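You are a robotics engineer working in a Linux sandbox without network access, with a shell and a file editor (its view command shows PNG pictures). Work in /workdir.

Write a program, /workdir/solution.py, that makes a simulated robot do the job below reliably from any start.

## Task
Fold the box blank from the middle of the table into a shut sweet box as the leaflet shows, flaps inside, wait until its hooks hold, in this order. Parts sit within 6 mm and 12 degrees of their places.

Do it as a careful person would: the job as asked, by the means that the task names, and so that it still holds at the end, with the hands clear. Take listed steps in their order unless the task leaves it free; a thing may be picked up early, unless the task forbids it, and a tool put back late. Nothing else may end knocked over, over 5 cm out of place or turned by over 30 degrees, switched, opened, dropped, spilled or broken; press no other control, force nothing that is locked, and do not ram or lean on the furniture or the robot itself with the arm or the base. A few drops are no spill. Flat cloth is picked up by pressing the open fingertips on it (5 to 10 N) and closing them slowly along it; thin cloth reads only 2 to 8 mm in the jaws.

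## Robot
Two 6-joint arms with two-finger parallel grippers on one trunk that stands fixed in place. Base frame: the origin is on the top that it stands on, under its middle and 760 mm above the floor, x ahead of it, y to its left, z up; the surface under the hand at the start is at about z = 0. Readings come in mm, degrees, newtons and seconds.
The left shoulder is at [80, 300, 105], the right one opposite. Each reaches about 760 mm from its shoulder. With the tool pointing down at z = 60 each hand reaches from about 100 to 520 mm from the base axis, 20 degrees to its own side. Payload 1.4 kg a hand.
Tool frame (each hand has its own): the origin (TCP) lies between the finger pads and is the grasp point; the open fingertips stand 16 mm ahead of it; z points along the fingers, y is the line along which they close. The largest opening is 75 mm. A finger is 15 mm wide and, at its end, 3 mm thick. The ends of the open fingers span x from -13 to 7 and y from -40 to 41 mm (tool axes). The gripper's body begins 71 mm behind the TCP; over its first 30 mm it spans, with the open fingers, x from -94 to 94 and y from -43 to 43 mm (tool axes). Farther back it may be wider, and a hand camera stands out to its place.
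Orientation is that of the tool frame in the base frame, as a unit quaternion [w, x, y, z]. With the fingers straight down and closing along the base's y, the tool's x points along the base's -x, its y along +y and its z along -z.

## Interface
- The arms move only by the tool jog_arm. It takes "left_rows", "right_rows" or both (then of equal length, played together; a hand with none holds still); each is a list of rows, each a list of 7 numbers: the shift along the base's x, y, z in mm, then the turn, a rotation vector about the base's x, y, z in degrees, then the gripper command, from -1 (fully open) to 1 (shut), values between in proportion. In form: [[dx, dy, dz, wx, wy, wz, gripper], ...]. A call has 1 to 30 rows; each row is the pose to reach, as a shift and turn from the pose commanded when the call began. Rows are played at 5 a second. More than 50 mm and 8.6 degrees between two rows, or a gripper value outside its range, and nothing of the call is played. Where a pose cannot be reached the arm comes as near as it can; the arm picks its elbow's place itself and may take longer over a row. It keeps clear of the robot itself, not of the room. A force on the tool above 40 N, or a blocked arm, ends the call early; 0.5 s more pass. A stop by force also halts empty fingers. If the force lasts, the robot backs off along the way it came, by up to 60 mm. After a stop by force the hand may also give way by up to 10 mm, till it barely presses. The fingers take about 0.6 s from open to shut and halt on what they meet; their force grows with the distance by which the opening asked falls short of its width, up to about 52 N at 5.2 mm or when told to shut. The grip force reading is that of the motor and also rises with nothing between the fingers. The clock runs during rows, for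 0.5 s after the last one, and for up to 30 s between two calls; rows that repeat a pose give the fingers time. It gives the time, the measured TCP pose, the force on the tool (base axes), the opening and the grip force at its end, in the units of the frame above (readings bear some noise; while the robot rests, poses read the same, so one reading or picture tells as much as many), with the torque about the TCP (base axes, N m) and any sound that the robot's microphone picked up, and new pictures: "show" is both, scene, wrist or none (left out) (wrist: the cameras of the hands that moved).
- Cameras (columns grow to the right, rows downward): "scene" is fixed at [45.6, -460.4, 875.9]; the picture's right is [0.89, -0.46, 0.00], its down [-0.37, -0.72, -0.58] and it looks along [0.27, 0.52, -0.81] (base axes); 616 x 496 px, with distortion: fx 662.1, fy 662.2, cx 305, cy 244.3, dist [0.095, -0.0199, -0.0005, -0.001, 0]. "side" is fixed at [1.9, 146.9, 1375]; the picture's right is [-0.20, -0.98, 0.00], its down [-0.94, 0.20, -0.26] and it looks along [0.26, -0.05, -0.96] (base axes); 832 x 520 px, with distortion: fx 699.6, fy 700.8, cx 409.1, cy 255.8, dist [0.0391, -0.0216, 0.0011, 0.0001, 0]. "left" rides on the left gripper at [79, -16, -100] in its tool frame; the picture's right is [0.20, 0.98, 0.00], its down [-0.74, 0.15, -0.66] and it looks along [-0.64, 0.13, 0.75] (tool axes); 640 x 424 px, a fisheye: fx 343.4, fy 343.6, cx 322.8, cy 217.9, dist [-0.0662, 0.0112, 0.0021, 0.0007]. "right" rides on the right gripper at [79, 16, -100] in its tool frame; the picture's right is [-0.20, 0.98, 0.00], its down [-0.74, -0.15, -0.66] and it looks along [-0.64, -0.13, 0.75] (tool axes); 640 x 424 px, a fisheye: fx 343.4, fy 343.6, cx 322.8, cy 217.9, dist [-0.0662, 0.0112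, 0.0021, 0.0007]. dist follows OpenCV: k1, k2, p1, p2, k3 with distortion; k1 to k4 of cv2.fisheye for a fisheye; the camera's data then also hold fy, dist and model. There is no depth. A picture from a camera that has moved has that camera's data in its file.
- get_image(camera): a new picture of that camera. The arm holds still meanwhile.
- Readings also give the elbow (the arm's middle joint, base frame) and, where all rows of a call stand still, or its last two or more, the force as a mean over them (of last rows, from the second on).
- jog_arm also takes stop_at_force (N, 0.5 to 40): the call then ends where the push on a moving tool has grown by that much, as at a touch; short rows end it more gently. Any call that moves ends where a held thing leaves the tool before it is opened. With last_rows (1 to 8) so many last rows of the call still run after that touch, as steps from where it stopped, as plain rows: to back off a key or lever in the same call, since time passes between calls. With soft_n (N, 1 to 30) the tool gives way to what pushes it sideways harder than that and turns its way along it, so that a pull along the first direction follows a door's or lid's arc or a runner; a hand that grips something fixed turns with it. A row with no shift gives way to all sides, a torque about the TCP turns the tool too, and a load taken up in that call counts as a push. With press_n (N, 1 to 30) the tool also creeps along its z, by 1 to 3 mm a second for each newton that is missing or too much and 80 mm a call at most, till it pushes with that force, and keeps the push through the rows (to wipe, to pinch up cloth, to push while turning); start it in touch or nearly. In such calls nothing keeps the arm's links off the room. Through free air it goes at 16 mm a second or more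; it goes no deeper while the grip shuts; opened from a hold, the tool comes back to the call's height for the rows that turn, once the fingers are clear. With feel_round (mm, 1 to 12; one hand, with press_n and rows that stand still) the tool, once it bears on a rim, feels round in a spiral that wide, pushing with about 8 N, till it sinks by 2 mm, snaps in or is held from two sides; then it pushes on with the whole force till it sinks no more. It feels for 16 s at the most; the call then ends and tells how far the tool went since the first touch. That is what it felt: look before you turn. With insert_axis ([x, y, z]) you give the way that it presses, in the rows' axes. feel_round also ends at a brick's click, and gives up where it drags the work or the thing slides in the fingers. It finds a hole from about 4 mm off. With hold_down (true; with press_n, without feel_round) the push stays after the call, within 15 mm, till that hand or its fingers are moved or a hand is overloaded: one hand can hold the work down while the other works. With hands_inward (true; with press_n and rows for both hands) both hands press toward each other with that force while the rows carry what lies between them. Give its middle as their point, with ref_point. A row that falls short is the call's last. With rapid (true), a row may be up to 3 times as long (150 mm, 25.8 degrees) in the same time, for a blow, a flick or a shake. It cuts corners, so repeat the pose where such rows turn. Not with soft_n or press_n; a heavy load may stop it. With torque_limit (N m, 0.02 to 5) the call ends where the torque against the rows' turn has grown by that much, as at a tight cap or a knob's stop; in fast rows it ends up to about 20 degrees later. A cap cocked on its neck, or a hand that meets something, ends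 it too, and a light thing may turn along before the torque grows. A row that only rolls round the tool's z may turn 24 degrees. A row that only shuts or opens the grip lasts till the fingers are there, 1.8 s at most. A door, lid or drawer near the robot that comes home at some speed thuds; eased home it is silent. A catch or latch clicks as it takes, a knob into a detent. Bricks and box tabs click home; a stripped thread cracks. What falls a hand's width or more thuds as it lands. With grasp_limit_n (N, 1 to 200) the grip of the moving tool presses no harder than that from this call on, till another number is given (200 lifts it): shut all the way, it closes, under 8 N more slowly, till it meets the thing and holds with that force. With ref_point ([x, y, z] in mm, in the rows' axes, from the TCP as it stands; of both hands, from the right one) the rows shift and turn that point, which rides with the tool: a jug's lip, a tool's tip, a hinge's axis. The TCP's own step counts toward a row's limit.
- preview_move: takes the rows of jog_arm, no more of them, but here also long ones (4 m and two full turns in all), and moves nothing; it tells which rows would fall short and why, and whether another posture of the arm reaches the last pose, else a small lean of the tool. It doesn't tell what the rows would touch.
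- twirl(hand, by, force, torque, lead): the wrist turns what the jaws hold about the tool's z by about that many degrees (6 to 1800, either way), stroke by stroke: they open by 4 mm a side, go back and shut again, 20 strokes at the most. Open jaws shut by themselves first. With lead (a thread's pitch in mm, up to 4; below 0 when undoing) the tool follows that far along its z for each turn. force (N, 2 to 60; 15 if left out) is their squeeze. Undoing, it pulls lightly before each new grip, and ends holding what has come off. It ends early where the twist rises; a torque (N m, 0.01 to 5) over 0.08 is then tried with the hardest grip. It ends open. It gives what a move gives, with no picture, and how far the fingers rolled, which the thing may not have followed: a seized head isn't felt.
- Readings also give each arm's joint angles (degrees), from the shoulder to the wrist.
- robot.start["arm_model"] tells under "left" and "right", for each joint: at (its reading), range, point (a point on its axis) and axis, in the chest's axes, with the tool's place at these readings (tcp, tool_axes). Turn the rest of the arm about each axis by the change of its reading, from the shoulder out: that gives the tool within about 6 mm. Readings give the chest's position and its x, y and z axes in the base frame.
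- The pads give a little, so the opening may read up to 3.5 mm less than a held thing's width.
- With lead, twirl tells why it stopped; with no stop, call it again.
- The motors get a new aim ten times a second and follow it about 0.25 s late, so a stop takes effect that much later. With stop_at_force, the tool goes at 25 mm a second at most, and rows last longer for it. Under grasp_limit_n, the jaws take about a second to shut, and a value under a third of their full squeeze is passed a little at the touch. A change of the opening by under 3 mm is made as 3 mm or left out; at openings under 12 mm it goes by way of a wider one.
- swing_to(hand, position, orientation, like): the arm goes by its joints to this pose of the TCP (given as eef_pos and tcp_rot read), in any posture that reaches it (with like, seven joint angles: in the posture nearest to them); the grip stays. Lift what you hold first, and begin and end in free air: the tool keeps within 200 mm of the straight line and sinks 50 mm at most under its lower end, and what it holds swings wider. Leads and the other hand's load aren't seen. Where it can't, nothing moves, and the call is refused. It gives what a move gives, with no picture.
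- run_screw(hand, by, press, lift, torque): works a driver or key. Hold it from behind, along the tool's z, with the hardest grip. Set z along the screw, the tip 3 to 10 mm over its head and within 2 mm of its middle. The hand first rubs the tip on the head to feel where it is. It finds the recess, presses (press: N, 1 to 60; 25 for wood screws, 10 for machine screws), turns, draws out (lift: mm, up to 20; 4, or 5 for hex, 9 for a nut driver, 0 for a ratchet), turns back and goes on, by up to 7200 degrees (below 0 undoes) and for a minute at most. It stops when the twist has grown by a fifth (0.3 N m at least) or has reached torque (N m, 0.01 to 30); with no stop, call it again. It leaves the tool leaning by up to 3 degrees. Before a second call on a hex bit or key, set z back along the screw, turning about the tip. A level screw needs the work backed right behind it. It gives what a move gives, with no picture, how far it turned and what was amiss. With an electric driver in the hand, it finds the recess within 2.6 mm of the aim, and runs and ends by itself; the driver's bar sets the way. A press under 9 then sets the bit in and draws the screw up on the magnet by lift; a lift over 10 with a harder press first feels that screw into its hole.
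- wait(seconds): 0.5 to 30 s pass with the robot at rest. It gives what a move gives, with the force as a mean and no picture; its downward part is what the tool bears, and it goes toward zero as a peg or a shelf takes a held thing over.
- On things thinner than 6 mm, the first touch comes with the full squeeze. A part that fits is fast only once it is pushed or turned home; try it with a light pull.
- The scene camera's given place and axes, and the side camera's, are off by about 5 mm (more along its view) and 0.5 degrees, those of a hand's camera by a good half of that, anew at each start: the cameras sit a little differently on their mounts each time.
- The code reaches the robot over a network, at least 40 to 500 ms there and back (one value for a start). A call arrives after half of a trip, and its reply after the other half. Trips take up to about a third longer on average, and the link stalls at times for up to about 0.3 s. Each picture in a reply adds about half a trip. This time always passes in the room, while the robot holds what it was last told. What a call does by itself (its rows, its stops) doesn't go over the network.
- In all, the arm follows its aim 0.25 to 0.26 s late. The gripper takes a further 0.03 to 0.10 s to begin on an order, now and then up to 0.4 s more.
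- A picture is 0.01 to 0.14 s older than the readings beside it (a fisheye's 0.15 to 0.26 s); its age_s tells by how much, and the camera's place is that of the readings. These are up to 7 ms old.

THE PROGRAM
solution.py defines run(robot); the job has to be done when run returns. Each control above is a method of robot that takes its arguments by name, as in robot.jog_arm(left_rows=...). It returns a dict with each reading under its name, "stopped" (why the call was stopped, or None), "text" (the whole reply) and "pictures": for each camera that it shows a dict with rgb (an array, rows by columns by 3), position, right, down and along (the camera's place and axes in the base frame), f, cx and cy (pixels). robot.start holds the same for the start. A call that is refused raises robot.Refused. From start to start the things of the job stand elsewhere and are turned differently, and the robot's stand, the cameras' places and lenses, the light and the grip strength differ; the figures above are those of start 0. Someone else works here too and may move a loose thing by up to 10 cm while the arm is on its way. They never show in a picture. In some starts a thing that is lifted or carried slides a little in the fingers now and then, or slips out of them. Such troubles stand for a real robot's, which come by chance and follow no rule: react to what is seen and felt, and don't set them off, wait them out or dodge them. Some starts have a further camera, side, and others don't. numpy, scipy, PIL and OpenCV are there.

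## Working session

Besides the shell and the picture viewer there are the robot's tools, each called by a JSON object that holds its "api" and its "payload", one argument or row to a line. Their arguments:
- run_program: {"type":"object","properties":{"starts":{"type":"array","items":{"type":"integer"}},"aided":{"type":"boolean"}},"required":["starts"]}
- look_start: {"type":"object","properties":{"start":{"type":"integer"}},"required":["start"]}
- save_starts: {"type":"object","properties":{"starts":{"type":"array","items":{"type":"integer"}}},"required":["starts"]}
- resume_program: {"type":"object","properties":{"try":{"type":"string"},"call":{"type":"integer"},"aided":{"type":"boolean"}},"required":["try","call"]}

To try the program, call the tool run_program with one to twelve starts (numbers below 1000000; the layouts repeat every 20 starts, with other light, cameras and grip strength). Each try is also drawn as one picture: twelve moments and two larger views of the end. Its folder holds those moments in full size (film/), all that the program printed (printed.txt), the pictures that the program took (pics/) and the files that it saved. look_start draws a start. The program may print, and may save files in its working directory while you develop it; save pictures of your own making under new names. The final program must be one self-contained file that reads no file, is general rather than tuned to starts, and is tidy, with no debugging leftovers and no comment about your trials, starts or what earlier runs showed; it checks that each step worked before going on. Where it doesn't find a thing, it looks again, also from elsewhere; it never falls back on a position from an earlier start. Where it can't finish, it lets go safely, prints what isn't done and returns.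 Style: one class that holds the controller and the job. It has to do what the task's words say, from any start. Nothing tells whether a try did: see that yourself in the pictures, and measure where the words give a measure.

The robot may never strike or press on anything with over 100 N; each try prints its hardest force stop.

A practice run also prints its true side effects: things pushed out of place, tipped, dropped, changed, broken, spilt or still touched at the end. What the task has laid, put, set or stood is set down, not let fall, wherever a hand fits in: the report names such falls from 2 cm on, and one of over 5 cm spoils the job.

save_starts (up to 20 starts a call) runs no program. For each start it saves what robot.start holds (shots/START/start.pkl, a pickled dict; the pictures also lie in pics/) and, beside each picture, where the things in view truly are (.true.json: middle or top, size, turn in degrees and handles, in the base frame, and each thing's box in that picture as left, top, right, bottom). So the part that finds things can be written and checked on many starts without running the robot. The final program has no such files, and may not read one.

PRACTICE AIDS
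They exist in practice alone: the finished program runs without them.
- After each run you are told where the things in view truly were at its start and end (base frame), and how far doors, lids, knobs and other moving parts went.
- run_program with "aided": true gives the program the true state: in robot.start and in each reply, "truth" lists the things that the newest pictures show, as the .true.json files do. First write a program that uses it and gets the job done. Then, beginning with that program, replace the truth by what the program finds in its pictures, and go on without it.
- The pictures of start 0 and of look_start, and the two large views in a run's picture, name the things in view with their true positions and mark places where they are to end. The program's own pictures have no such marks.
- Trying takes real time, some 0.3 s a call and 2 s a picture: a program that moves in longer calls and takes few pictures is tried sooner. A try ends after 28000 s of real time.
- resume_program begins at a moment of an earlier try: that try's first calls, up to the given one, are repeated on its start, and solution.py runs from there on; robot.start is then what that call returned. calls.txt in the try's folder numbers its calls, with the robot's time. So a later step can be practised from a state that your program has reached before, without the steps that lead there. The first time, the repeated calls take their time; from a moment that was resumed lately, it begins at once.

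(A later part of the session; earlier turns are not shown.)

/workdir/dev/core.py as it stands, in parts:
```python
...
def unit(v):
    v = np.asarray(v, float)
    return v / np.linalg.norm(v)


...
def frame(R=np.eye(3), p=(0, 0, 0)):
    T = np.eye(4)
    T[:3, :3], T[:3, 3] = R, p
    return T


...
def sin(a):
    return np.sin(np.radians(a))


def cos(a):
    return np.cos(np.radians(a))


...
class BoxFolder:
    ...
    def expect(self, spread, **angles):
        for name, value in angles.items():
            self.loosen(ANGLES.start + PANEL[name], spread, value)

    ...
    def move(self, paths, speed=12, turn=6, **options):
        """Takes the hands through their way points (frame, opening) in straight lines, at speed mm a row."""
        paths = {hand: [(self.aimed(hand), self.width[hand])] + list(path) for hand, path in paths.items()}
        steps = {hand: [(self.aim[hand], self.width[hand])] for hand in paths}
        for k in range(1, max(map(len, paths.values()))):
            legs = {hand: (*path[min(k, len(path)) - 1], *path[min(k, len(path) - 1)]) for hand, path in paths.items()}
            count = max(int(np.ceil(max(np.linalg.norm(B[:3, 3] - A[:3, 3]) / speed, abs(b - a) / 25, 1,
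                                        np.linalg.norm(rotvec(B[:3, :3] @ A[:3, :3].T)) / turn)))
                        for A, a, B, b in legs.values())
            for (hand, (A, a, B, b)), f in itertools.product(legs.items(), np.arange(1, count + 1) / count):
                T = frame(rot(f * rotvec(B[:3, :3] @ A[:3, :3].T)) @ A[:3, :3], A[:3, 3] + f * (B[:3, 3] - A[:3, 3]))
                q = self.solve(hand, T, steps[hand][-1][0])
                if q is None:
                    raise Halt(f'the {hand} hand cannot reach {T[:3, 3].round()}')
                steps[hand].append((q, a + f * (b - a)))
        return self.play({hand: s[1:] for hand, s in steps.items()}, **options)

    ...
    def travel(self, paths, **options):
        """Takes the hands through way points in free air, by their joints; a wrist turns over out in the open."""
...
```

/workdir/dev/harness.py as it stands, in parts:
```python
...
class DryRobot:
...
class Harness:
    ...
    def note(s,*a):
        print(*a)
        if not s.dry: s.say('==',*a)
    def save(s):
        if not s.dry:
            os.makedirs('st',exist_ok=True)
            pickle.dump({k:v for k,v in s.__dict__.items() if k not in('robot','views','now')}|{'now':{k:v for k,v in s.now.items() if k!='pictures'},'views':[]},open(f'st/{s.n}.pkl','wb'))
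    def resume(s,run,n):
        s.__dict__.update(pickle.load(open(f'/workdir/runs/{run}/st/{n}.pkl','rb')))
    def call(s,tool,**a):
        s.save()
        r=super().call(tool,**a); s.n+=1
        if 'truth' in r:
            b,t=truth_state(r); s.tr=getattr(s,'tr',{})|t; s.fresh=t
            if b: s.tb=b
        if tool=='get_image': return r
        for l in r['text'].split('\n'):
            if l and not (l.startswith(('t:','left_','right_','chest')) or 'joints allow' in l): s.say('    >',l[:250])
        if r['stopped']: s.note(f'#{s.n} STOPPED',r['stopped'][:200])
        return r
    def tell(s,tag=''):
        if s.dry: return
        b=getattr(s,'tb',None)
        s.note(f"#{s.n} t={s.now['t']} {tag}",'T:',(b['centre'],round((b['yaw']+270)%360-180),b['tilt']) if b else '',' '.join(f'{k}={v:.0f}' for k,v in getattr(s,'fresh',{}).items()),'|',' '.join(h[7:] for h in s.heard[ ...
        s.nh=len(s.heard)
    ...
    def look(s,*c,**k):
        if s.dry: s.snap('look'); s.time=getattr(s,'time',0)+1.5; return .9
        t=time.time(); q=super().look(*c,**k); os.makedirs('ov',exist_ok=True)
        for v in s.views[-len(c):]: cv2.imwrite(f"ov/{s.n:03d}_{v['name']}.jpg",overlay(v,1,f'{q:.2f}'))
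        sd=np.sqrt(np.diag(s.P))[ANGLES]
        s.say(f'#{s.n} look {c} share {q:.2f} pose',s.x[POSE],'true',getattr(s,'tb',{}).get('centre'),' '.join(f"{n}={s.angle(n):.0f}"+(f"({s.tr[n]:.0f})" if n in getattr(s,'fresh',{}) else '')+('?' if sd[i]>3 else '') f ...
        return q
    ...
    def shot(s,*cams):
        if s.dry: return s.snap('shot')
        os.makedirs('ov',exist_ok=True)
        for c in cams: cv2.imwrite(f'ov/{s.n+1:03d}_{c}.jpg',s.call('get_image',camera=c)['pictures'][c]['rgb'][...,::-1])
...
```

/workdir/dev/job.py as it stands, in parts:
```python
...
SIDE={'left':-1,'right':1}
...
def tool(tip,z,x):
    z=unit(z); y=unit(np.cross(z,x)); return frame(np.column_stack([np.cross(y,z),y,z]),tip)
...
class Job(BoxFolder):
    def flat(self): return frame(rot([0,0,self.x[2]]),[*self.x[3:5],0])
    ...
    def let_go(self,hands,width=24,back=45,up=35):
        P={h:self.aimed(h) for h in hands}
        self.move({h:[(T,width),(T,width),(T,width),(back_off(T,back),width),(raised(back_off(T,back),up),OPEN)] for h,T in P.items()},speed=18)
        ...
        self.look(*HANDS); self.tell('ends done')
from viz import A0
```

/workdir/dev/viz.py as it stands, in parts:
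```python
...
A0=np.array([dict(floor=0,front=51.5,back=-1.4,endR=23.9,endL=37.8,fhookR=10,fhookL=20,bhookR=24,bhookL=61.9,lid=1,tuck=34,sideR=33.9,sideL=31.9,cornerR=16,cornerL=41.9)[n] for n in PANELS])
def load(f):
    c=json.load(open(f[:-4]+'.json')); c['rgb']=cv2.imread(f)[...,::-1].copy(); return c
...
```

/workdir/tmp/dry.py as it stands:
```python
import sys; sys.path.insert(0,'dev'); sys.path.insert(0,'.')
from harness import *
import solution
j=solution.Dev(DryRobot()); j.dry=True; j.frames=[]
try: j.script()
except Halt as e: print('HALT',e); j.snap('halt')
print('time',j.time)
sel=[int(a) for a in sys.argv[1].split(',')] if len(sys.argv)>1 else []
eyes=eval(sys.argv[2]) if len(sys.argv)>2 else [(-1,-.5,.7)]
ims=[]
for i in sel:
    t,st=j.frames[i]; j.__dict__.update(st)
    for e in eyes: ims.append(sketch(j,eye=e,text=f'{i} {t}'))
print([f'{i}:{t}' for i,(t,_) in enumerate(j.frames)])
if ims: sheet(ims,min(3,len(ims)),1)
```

View /workdir/tmp/m.png

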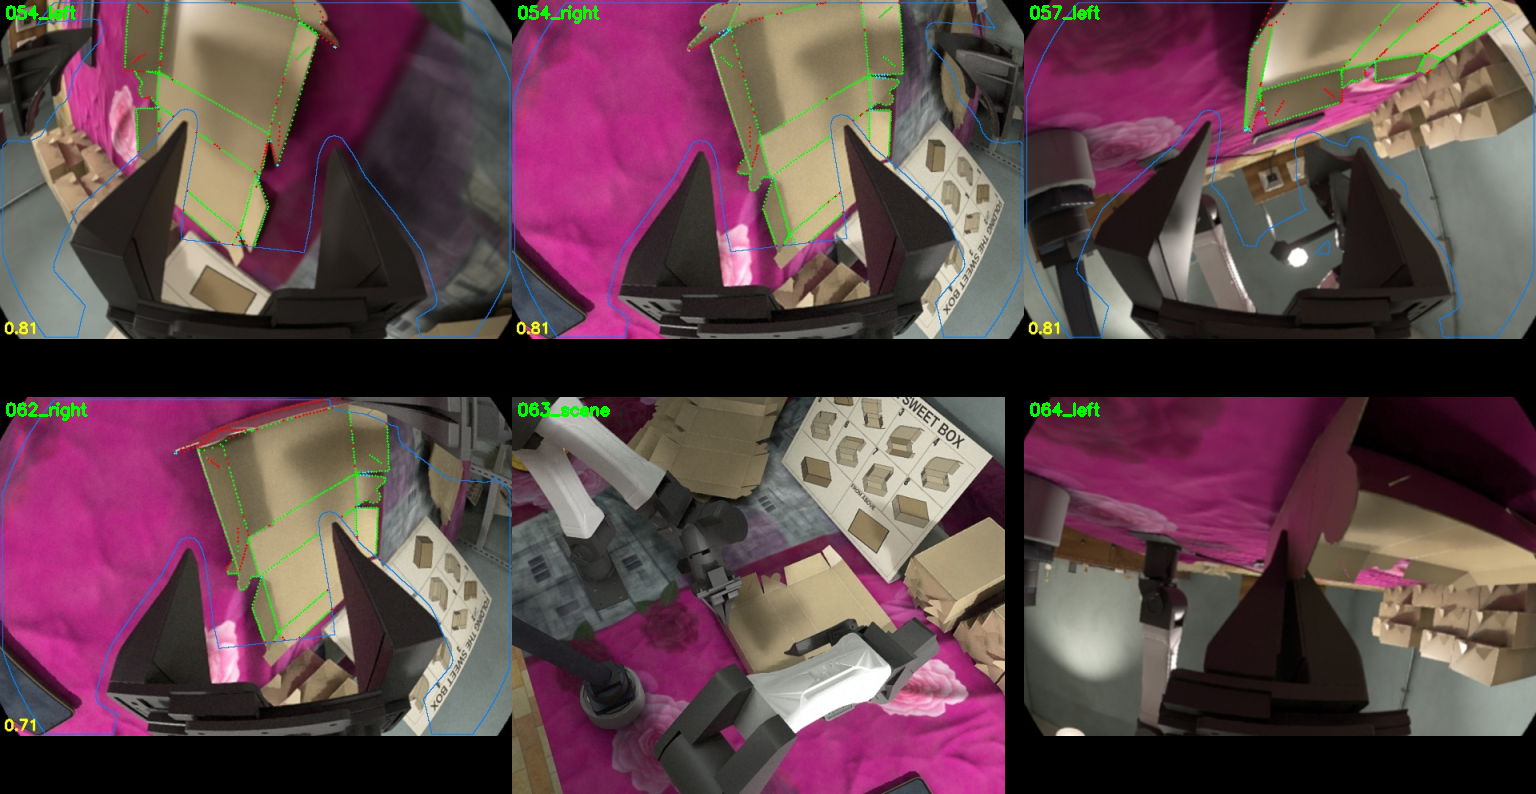

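```bash
cd /workdir; python3 - <<'E'
s=open('dev/job.py').read()
s=s.replace("from viz import A0","""    def straddle(self,hand,p1,p2,z,lean=52):
        m=np.array([SIDE[hand],1,1]); a,b=np.r_[p1,z]*m,np.r_[p2,z]*m; y=unit(a-b)
        out=np.cross(y,[0,0,1])*SIDE[hand]
        T=tool((a+b)/2,-out*sin(lean)-[0,0,cos(lean)],out)@frame(p=[3,0,0])
        return self.flat()@T,np.linalg.norm(a-b)
from viz import A0""")
open('dev/job.py','w').write(s)
s=open('dev/harness.py').read()
s=s.replace("""        s.__dict__.update(pickle.load(open(f'/workdir/runs/{run}/st/{n}.pkl','rb')))
""","""        s.__dict__.update(pickle.load(open(f'/workdir/runs/{run}/st/{n}.pkl','rb')))
        s.views=[]
""")
s+='''
def start(cls,robot):
    if 'arm_model' not in robot.start:
        j=cls(DryRobot()); j.robot=robot
    else: j=cls(robot)
    try: j.script()
    except Halt as e: j.note('HALT',e)
    j.save()
'''
open('dev/harness.py','w').write(s)
E
cat > solution.py <<'E'
import sys; sys.path.insert(0,'/workdir/dev')
from harness import *
from job import *
class Dev(Harness,Job):
    def script(s):
        s.resume('011_start0',64); h='right'; S=lambda *a,**k:s.straddle(h,*a,**k)
        s.travel({h:[S([145,2],[160,-68],70)]}); s.look(h)
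        s.move({h:[S([137,2],[152,-68],21)]})
        s.move({h:[S([89+49*cos(a)+2-4*(a-45)/45,2],[104+49*cos(a)+2,-68],1+49*sin(a)-15) for a in (45,60,75,90)]},speed=6); s.tell('end up'); s.expect(3,endR=90); s.shot(h)
        for p2 in ([103,-55],[100,-45],[96,-35],[91,-25],[87,-22]):
            s.move({h:[S([87,2],p2,34)]},speed=3); s.tell(str(p2))
        s.shot(h,'left')
        s.call('wait',seconds=5); s.tell('wait')
def run(robot): start(Dev,robot)
E
python3 tmp/dry.py 1,2 | cut -c1-200
```

```text
  script:7 r rows 13 margin 19 l.f/front=-2 l.rack/front=5
  script:8 r rows 5 margin 20 l.f/front=-2 l.rack/front=5 r.cam/table=8
  script:9 r rows 11 margin 25 l.f/front=-2 r.f/endR=-2 l.rack/front=5 r.cam/table=8
  script:11 r rows 3 margin 34 l.f/front=-2 r.f/fhookR=-1 r.f/endR=1 l.rack/front=5
  script:11 r rows 2 margin 34 l.f/front=-2 r.f/endR=1 r.f/fhookR=1 l.rack/front=5 r.f/front=12
  script:11 r rows 2 margin 34 l.f/front=-2 r.f/endR=1 l.rack/front=5 r.f/fhookR=11
  script:11 r rows 2 margin 34 l.f/front=-2 r.f/endR=0 l.rack/front=5
  script:11 r rows 2 margin 34 l.f/front=-2 r.f/endR=-0 l.rack/front=5Traceback (most recent call last):
  File "/workdir/tmp/dry.py", line 5, in <module>
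    try: j.script()
         ~~~~~~~~^^
  File "/workdir/solution.py", line 13, in script
    s.call('wait',seconds=5); s.tell('wait')
    ~~~~~~^^^^^^^^^^^^^^^^^^
  File "/workdir/dev/harness.py", line 98, in call
    r=super().call(tool,**a); s.n+=1
  File "/workdir/dev/core.py", line 529, in call
    reply = getattr(self.robot, tool)(**arguments)
            ~~~~~~~^^^^^^^^^^^^^^^^^^
AttributeError: 'DryRobot' object has no attribute 'wait'
```

View /workdir/tmp/m.png

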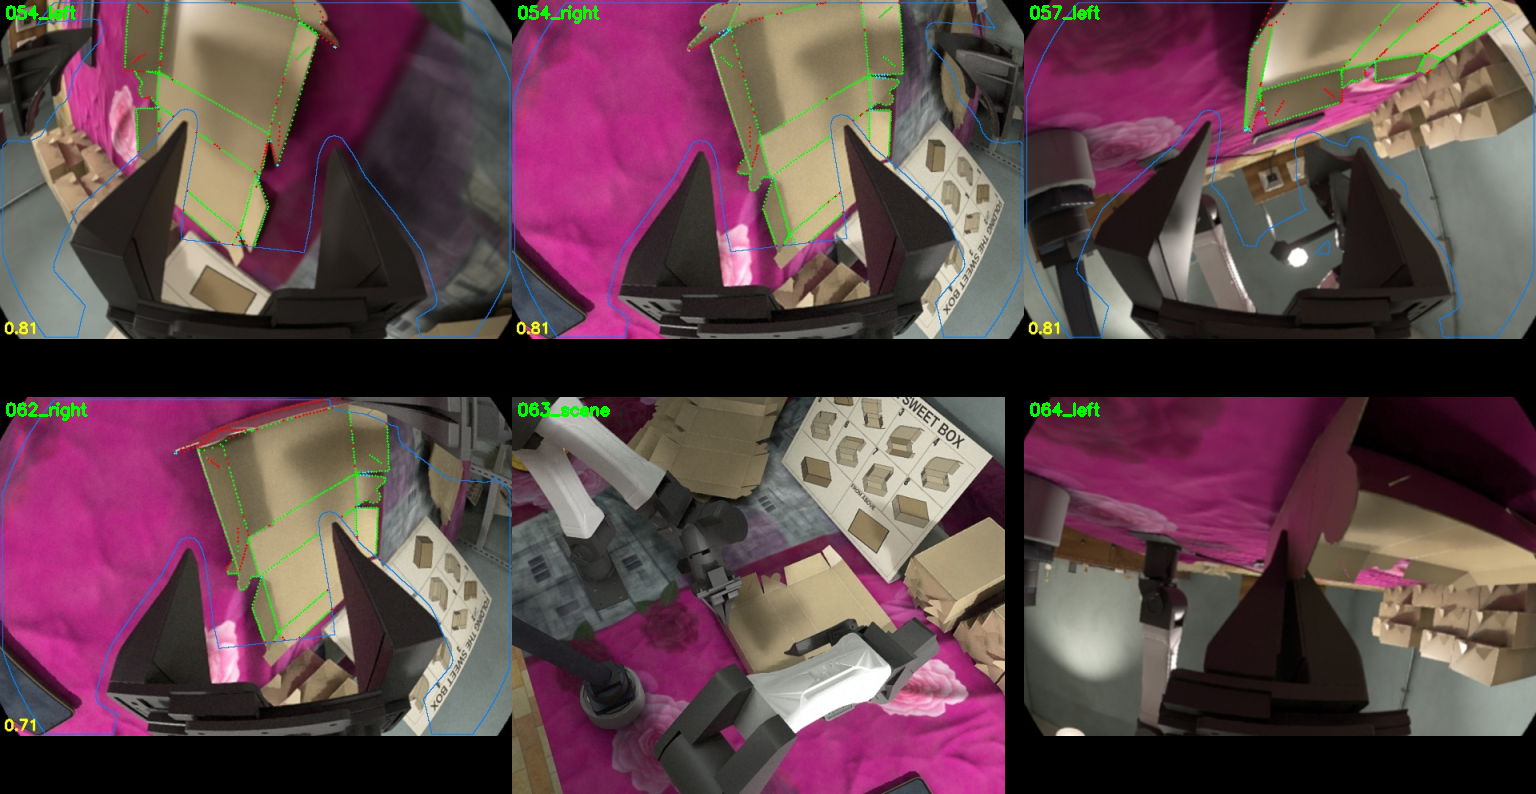

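```bash
cd /workdir; sed -i 's|abs(b - a) / 25, 1,|abs(b - a) / (2 * speed), 1,|' dev/core.py; sed -i "s|    def call(s,tool,\*\*a):|    def call(s,tool,**a):\n        if s.dry: return|" dev/harness.py; grep -c "" dev/core.py; grep -n "    def " dev/core.py | awk '{print $3}' | cut -d'(' -f1 | sort | uniq -d; python3 tmp/dry.py | tail -3 | cut -c1-200
```

```text
613
  script:11 r rows 2 margin 34 l.f/front=-2 r.f/endR=-0 l.rack/front=5
time 15.900000000000006
['0:look', '1:shot', '2:shot']
```

{"api": "resume_program", "payload": {
  "try": "runs/011_start0",
  "call": 64,
  "aided": true
}}

```text
start 0: the program ran to its end; ended at 139 s after 14 calls; force stops 0; side effects: blank front is still touched; blank front hook a is still touched; picture: runs/012_start0/film.png
truly, at the start (base frame, mm): box blank middle [290.0, -10.0, 1.0], turned -81.0 degrees; far front hook tab middle [426.0, 342.0, 26.0], turned to 20.0 degrees (shut 90.0, open 0.0); far lid corner tab middle [359.0, 224.0, 14.0], turned to 16.0 degrees (shut 90.0, open 0.0); far front hook tab middle [355.0, 400.0, 12.0], turned to -0.0 degrees (shut 90.0, open 0.0); far end wall middle [478.0, 396.0, 25.0], turned to 22.0 degrees (shut 90.0, open 0.0); front wall middle [342.0, 408.0, 20.0], turned to 13.0 degrees (shut 90.0, open 0.0); near lid corner tab middle [343.0, 399.0, 3.0], turned to 0.0 degrees (shut 90.0, open 0.0); near lid corner tab middle [334.0, 395.0, 2.0], turned to 0.0 degrees (shut 90.0, open 0.0); near lid corner tab middle [337.0, 410.0, 4.0], turned to 0.0 degrees (shut 90.0, open 0.0); mobile phone middle [311.0, -378.0, 5.0], turned -93.0 degrees; far lid side flap middle [367.0, 161.0, 11.0], turned to 33.9 degrees (shut 90.0, open 0.0); near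 lid corner tab middle [300.0, 392.0, 1.0], turned to 0.0 degrees (shut 90.0, open 0.0); tuck flap middle [256.0, 210.0, 9.0], turned to 34.0 degrees (shut 90.0, open 0.0); box blank middle [392.0, 468.0, 16.0], turned -130.0 degrees; near lid side flap middle [603.0, -261.0, 139.0], turned to 88.7 degrees (shut 90.0, open 0.0); front wall middle [322.0, 462.0, 14.0], turned to -0.0 degrees (shut 90.0, open 0.0)
truly, at the end (base frame, mm): box blank middle [286.0, -3.0, 1.0], turned -180.0 degrees; far end wall middle [287.0, -92.0, 26.0], turned to 90.1 degrees (shut 90.0, open 0.0); far front hook tab middle [250.0, -93.0, 24.0], turned to 90.3 degrees (shut 90.0, open 0.0); front wall middle [232.0, -3.0, 26.0], turned to 89.2 degrees (shut 90.0, open 0.0); near front hook tab middle [232.0, 105.0, 23.0], turned to 2.3 degrees (shut 90.0, open 0.0); near end wall middle [285.0, 104.0, 18.0], turned to 43.7 degrees (shut 90.0, open 0.0); far back hook tab middle [363.0, -109.0, 8.0], turned to 22.9 degrees (shut 90.0, open 0.0); near back hook tab middle [362.0, 97.0, 16.0], turned to 59.0 degrees (shut 90.0, open 0.0); back wall middle [365.0, -2.0, 1.0], turned to -0.0 degrees (shut 90.0, open 0.0); far lid side flap middle [444.0, -104.0, 11.0], turned to 31.8 degrees (shut 90.0, open 0.0); lid middle [443.0, -2.0, 1.0], turned to -0.0 degrees (shut 90.0, open 0.0); near lid side flap middle [443.0, 101.0, 10.0], turned to 29.9 degrees (shut 90.0, open 0.0); far lid corner tab middle [509.0, -104.0, 14.0], turned to 15.7 degrees (shut 90.0, open 0.0); tuck flap middle [509.0, -1.0, 9.0], turned to 31.0 degrees (shut 90.0, open 0.0); mobile phone middle [311.0, -378.0, 5.0], turned -93.0 degrees; near lid corner tab middle [503.0, 98.0, 20.0], turned to 41.1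 degrees (shut 90.0, open 0.0)
truly, parts that move: far front hook tab turns from 90 (shut) to 0 (open) degrees: 20 at the start, 20 to 20 on the way, 20 at the end; far lid corner tab turns from 90 (shut) to 0 (open) degrees: 16 at the start, 15.7 to 16 on the way, 15.7 at the end; far front hook tab turns from 90 (shut) to 0 (open) degrees: -0 at the start, -0 to -0 on the way, -0 at the end; far end wall turns from 90 (shut) to 0 (open) degrees: 22 at the start, 22 to 98.7 on the way, 90.1 at the end; front wall turns from 90 (shut) to 0 (open) degrees: 13 at the start, 13 to 13 on the way, 13 at the end; near lid corner tab turns from 90 (shut) to 0 (open) degrees: 0 at the start, 0 to 0 on the way, 0 at the end; near lid corner tab turns from 90 (shut) to 0 (open) degrees: 0 at the start, 0 to 0 on the way, 0 at the end; near lid corner tab turns from 90 (shut) to 0 (open) degrees: 0 at the start, 0 to 0 on the way, 0 at the end
#69 t=126.0 end up T: ([285.0, -4.0, 1.0], -90, 0) fhookR=2 endR=97 front=89 fhookL=2 endL=44 bhookR=23 bhookL=60 back=0 sideR=32 lid=-0 sideL=30 cornerR=16 cornerL=41 tuck=32 | thud
#71 t=127.8 [103, -55] T: ([285.0, -4.0, 1.0], -90, 0) fhookR=7 endR=99 front=89 fhookL=2 endL=44 bhookR=23 bhookL=60 back=0 sideR=32 lid=-0 sideL=30 cornerR=16 tuck=32 cornerL=41 | 
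#72 t=129.0 [100, -45] T: ([285.0, -4.0, 1.0], -90, 0) fhookR=33 endR=97 front=89 fhookL=2 endL=44 bhookR=23 bhookL=60 back=0 sideR=32 lid=-0 sideL=30 cornerR=16 tuck=32 cornerL=41 | 
#73 t=130.2 [96, -35] T: ([286.0, -3.0, 1.0], -90, 0) fhookR=74 endR=96 front=89 fhookL=2 endL=44 bhookR=23 bhookL=60 back=0 sideR=32 lid=-0 sideL=30 cornerR=16 tuck=32 cornerL=41 | 
#74 t=131.4 [91, -25] T: ([286.0, -3.0, 1.0], -90, 0) endR=95 fhookR=91 front=89 fhookL=2 endL=44 bhookR=23 bhookL=60 back=0 sideR=32 lid=-0 sideL=30 cornerR=16 tuck=32 cornerL=41 | thud
#75 t=132.6 [87, -22] T: ([286.0, -3.0, 1.0], -90, 0) endR=90 fhookR=90 front=89 fhookL=2 endL=44 bhookR=23 bhookL=59 back=0 sideR=32 lid=-0 sideL=30 cornerR=16 tuck=31 cornerL=41 | thud
#78 t=139.2 wait T: ([286.0, -3.0, 1.0], -90, 0) endR=90 fhookR=90 front=89 fhookL=2 endL=44 bhookR=23 bhookL=59 back=-0 sideR=32 lid=-0 sideL=30 cornerR=16 tuck=31 cornerL=41 |
```

```bash
cd /workdir; tail -5 runs/012_start0/calls.txt; grep -v "^      T:\|^==" runs/012_start0/full.txt | cut -c1-200; cat > solution.py <<'E'
import sys; sys.path.insert(0,'/workdir/dev')
from harness import *
from job import *
class Dev(Harness,Job):
    def script(s):
        s.resume('012_start0',78); h='right'; S=lambda *a,**k:s.straddle(h,*a,**k)
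        s.move({h:[S([100,2],[100,-22],34)]},speed=3); s.tell('off')
        s.move({h:[S([140,2],[150,-60],60)]}); s.tell('off'); s.shot(h)
        s.let_go(['left']); s.tell('free'); s.shot('left')
        s.call('wait',seconds=5); s.tell('wait')
def run(robot): start(Dev,robot)
E
```

```text
74 131.4 s jog_arm
75 132.6 s jog_arm
76 132.9 s get_image
77 133.3 s get_image
78 139.2 s wait
#65 t=119.4 script:7 | r at [155.1 -31.5  64.6] err [ 0.4  1.  -0.6] [-0.  -0.2 -0.1] F [0.8 2.3 0.7] w 71.8
#67 look ('right',) share 0.53 pose [ -0.5  -0.1 -88.8 279.7  -0.8   1.4] true [285.0, -4.0, 1.0] front=90(89) back=-1(0) lid=1(-0) tuck=28 endR=43(43) fhookR=4(2) bhookR=22(23) sideR=32(32) cornerR=1
#68 t=123.0 script:8 | r at [147.7 -32.7  15.9] err [ 1.3 -0.1 -0.1] [ 0.1 -0.2  0. ] F [ 0.  -0.6  2.2] w 71.8
    > heard: thud
#69 t=126.0 script:9 | r at [ 98.8 -33.   30.9] err [ 0.2 -0.5  0.5] [-0.1 -0.1  0. ] F [ 1.9 -2.9  0.2] w 71.8
#71 t=127.8 script:11 | r at [ 97.2 -26.5  29.5] err [ 0.1 -0.5  0.1] [-0.2 -0.1  0. ] F [-0.6 -4.1  0. ] w 58.8
#72 t=129.0 script:11 | r at [ 96.5 -23.3  29.4] err [ 1.  -2.3 -0. ] [-0.6 -0.3  0.1] F [0.3 0.5 0.1] w 49.1
#73 t=130.2 script:11 | r at [ 94.4 -17.9  28.6] err [ 0.8 -1.9 -0.8] [-0.6 -0.2 -0. ] F [ 2.2  3.1 -0.3] w 38.2
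    > heard: thud
#74 t=131.4 script:11 | r at [ 92.  -11.7  29.4] err [ 0.9 -0.5 -0. ] [-0.3 -0.1  0.2] F [1.5 3.4 0.1] w 27.6
    > heard: thud
#75 t=132.6 script:11 | r at [ 93.5 -10.9  25.8] err [ 4.4 -0.9 -3.7] [-0.5 -1.6 -0.3] F [2.8 1.5 0.3] w 24.4
```

{"api": "resume_program", "payload": {
  "try": "runs/012_start0",
  "call": 78,
  "aided": true
}}

```text
start 0: the program ran to its end; ended at 152 s after 6 calls; force stops 0; side effects: none; picture: runs/013_start0/film.png
truly, at the start (base frame, mm): box blank middle [290.0, -10.0, 1.0], turned -81.0 degrees; far front hook tab middle [426.0, 342.0, 26.0], turned to 20.0 degrees (shut 90.0, open 0.0); far lid corner tab middle [359.0, 224.0, 14.0], turned to 16.0 degrees (shut 90.0, open 0.0); far front hook tab middle [355.0, 400.0, 12.0], turned to -0.0 degrees (shut 90.0, open 0.0); far end wall middle [478.0, 396.0, 25.0], turned to 22.0 degrees (shut 90.0, open 0.0); front wall middle [342.0, 408.0, 20.0], turned to 13.0 degrees (shut 90.0, open 0.0); near lid corner tab middle [343.0, 399.0, 3.0], turned to 0.0 degrees (shut 90.0, open 0.0); near lid corner tab middle [334.0, 395.0, 2.0], turned to 0.0 degrees (shut 90.0, open 0.0); near lid corner tab middle [337.0, 410.0, 4.0], turned to 0.0 degrees (shut 90.0, open 0.0); mobile phone middle [311.0, -378.0, 5.0], turned -93.0 degrees; far lid side flap middle [367.0, 161.0, 11.0], turned to 33.9 degrees (shut 90.0, open 0.0); near lid corner tab middle [300.0, 392.0, 1.0], turned to 0.0 degrees (shut 90.0, open 0.0); tuck flap middle [256.0, 210.0, 9.0], turned to 34.0 degrees (shut 90.0, open 0.0); box blank middle [392.0, 468.0, 16.0], turned -130.0 degrees; near lid side flap middle [603.0, -261.0, 139.0], turned to 88.7 degrees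 (shut 90.0, open 0.0); front wall middle [322.0, 462.0, 14.0], turned to -0.0 degrees (shut 90.0, open 0.0)
truly, at the end (base frame, mm): box blank middle [286.0, -3.0, 1.0], turned -180.0 degrees; far front hook tab middle [250.0, -94.0, 24.0], turned to 88.9 degrees (shut 90.0, open 0.0); near front hook tab middle [231.0, 105.0, 23.0], turned to 2.3 degrees (shut 90.0, open 0.0); far end wall middle [286.0, -92.0, 25.0], turned to 89.7 degrees (shut 90.0, open 0.0); near end wall middle [285.0, 104.0, 18.0], turned to 43.6 degrees (shut 90.0, open 0.0); front wall middle [231.0, -3.0, 26.0], turned to 89.2 degrees (shut 90.0, open 0.0); far back hook tab middle [363.0, -109.0, 7.0], turned to 22.8 degrees (shut 90.0, open 0.0); near back hook tab middle [362.0, 97.0, 16.0], turned to 58.8 degrees (shut 90.0, open 0.0); back wall middle [365.0, -2.0, 1.0], turned to -0.0 degrees (shut 90.0, open 0.0); far lid side flap middle [444.0, -104.0, 10.0], turned to 31.6 degrees (shut 90.0, open 0.0); mobile phone middle [311.0, -378.0, 5.0], turned -93.0 degrees; near lid side flap middle [443.0, 101.0, 10.0], turned to 29.7 degrees (shut 90.0, open 0.0); lid middle [443.0, -2.0, 1.0], turned to 0.0 degrees (shut 90.0, open 0.0); far lid corner tab middle [508.0, -105.0, 14.0], turned to 15.6 degrees (shut 90.0, open 0.0); near lid corner tab middle [503.0, 98.0, 20.0], turned to 41.1 degrees (shut 90.0, open 0.0); tuck flap middle [509.0, -1.0, 8.0], turned to 30.8 degrees (shut 90.0, open 0.0)
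truly, parts that move: far front hook tab turns from 90 (shut) to 0 (open) degrees: 20 at the start, 20 to 20 on the way, 20 at the end; far lid corner tab turns from 90 (shut) to 0 (open) degrees: 16 at the start, 15.6 to 16 on the way, 15.6 at the end; far front hook tab turns from 90 (shut) to 0 (open) degrees: -0 at the start, -0 to -0 on the way, -0 at the end; far end wall turns from 90 (shut) to 0 (open) degrees: 22 at the start, 22 to 98.7 on the way, 89.7 at the end; front wall turns from 90 (shut) to 0 (open) degrees: 13 at the start, 13 to 13 on the way, 13 at the end; near lid corner tab turns from 90 (shut) to 0 (open) degrees: 0 at the start, 0 to 0 on the way, 0 at the end; near lid corner tab turns from 90 (shut) to 0 (open) degrees: 0 at the start, 0 to 0 on the way, 0 at the end; near lid corner tab turns from 90 (shut) to 0 (open) degrees: 0 at the start, 0 to 0 on the way, 0 at the end
#79 t=141.0 off T: ([286.0, -3.0, 1.0], -90, 0) endR=90 fhookR=89 front=89 fhookL=2 endL=44 bhookR=23 bhookL=59 back=-0 sideR=32 lid=-0 sideL=30 cornerR=16 tuck=31 cornerL=41 | 
#80 t=142.8 off T: ([286.0, -3.0, 1.0], -90, 0) front=89 fhookL=2 fhookR=89 endL=44 endR=90 bhookR=23 bhookL=59 back=-0 sideR=32 lid=-0 sideL=30 cornerR=16 cornerL=41 | 
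#82 t=145.8 free T: ([286.0, -3.0, 1.0], -90, 0) fhookR=89 fhookL=2 endR=90 endL=44 front=89 bhookR=23 bhookL=59 back=-0 sideR=32 sideL=30 lid=0 cornerR=16 cornerL=41 | 
#84 t=152.0 wait T: ([286.0, -3.0, 1.0], -90, 0) fhookR=89 fhookL=2 endR=90 endL=44 front=89 bhookR=23 bhookL=59 back=-0 sideR=32 sideL=30 lid=0 cornerR=16 cornerL=41 tuck=31 |
```

```bash
cd /workdir; ls; ls dev runs
```

```text
dev
pics
runs
shots
solution.py
start0
tmp
dev:
__pycache__
core.py
ctl.py
geo.py
harness.py
job.py
kin.py
model0.py
mont.py
track.py
viz.py

runs:
002_start0
003_start0
004_start0
005_start2
006_start0
007_start0
008_start0
008_start7
009_start0
010_start0
011_start0
012_start0
013_start0
```

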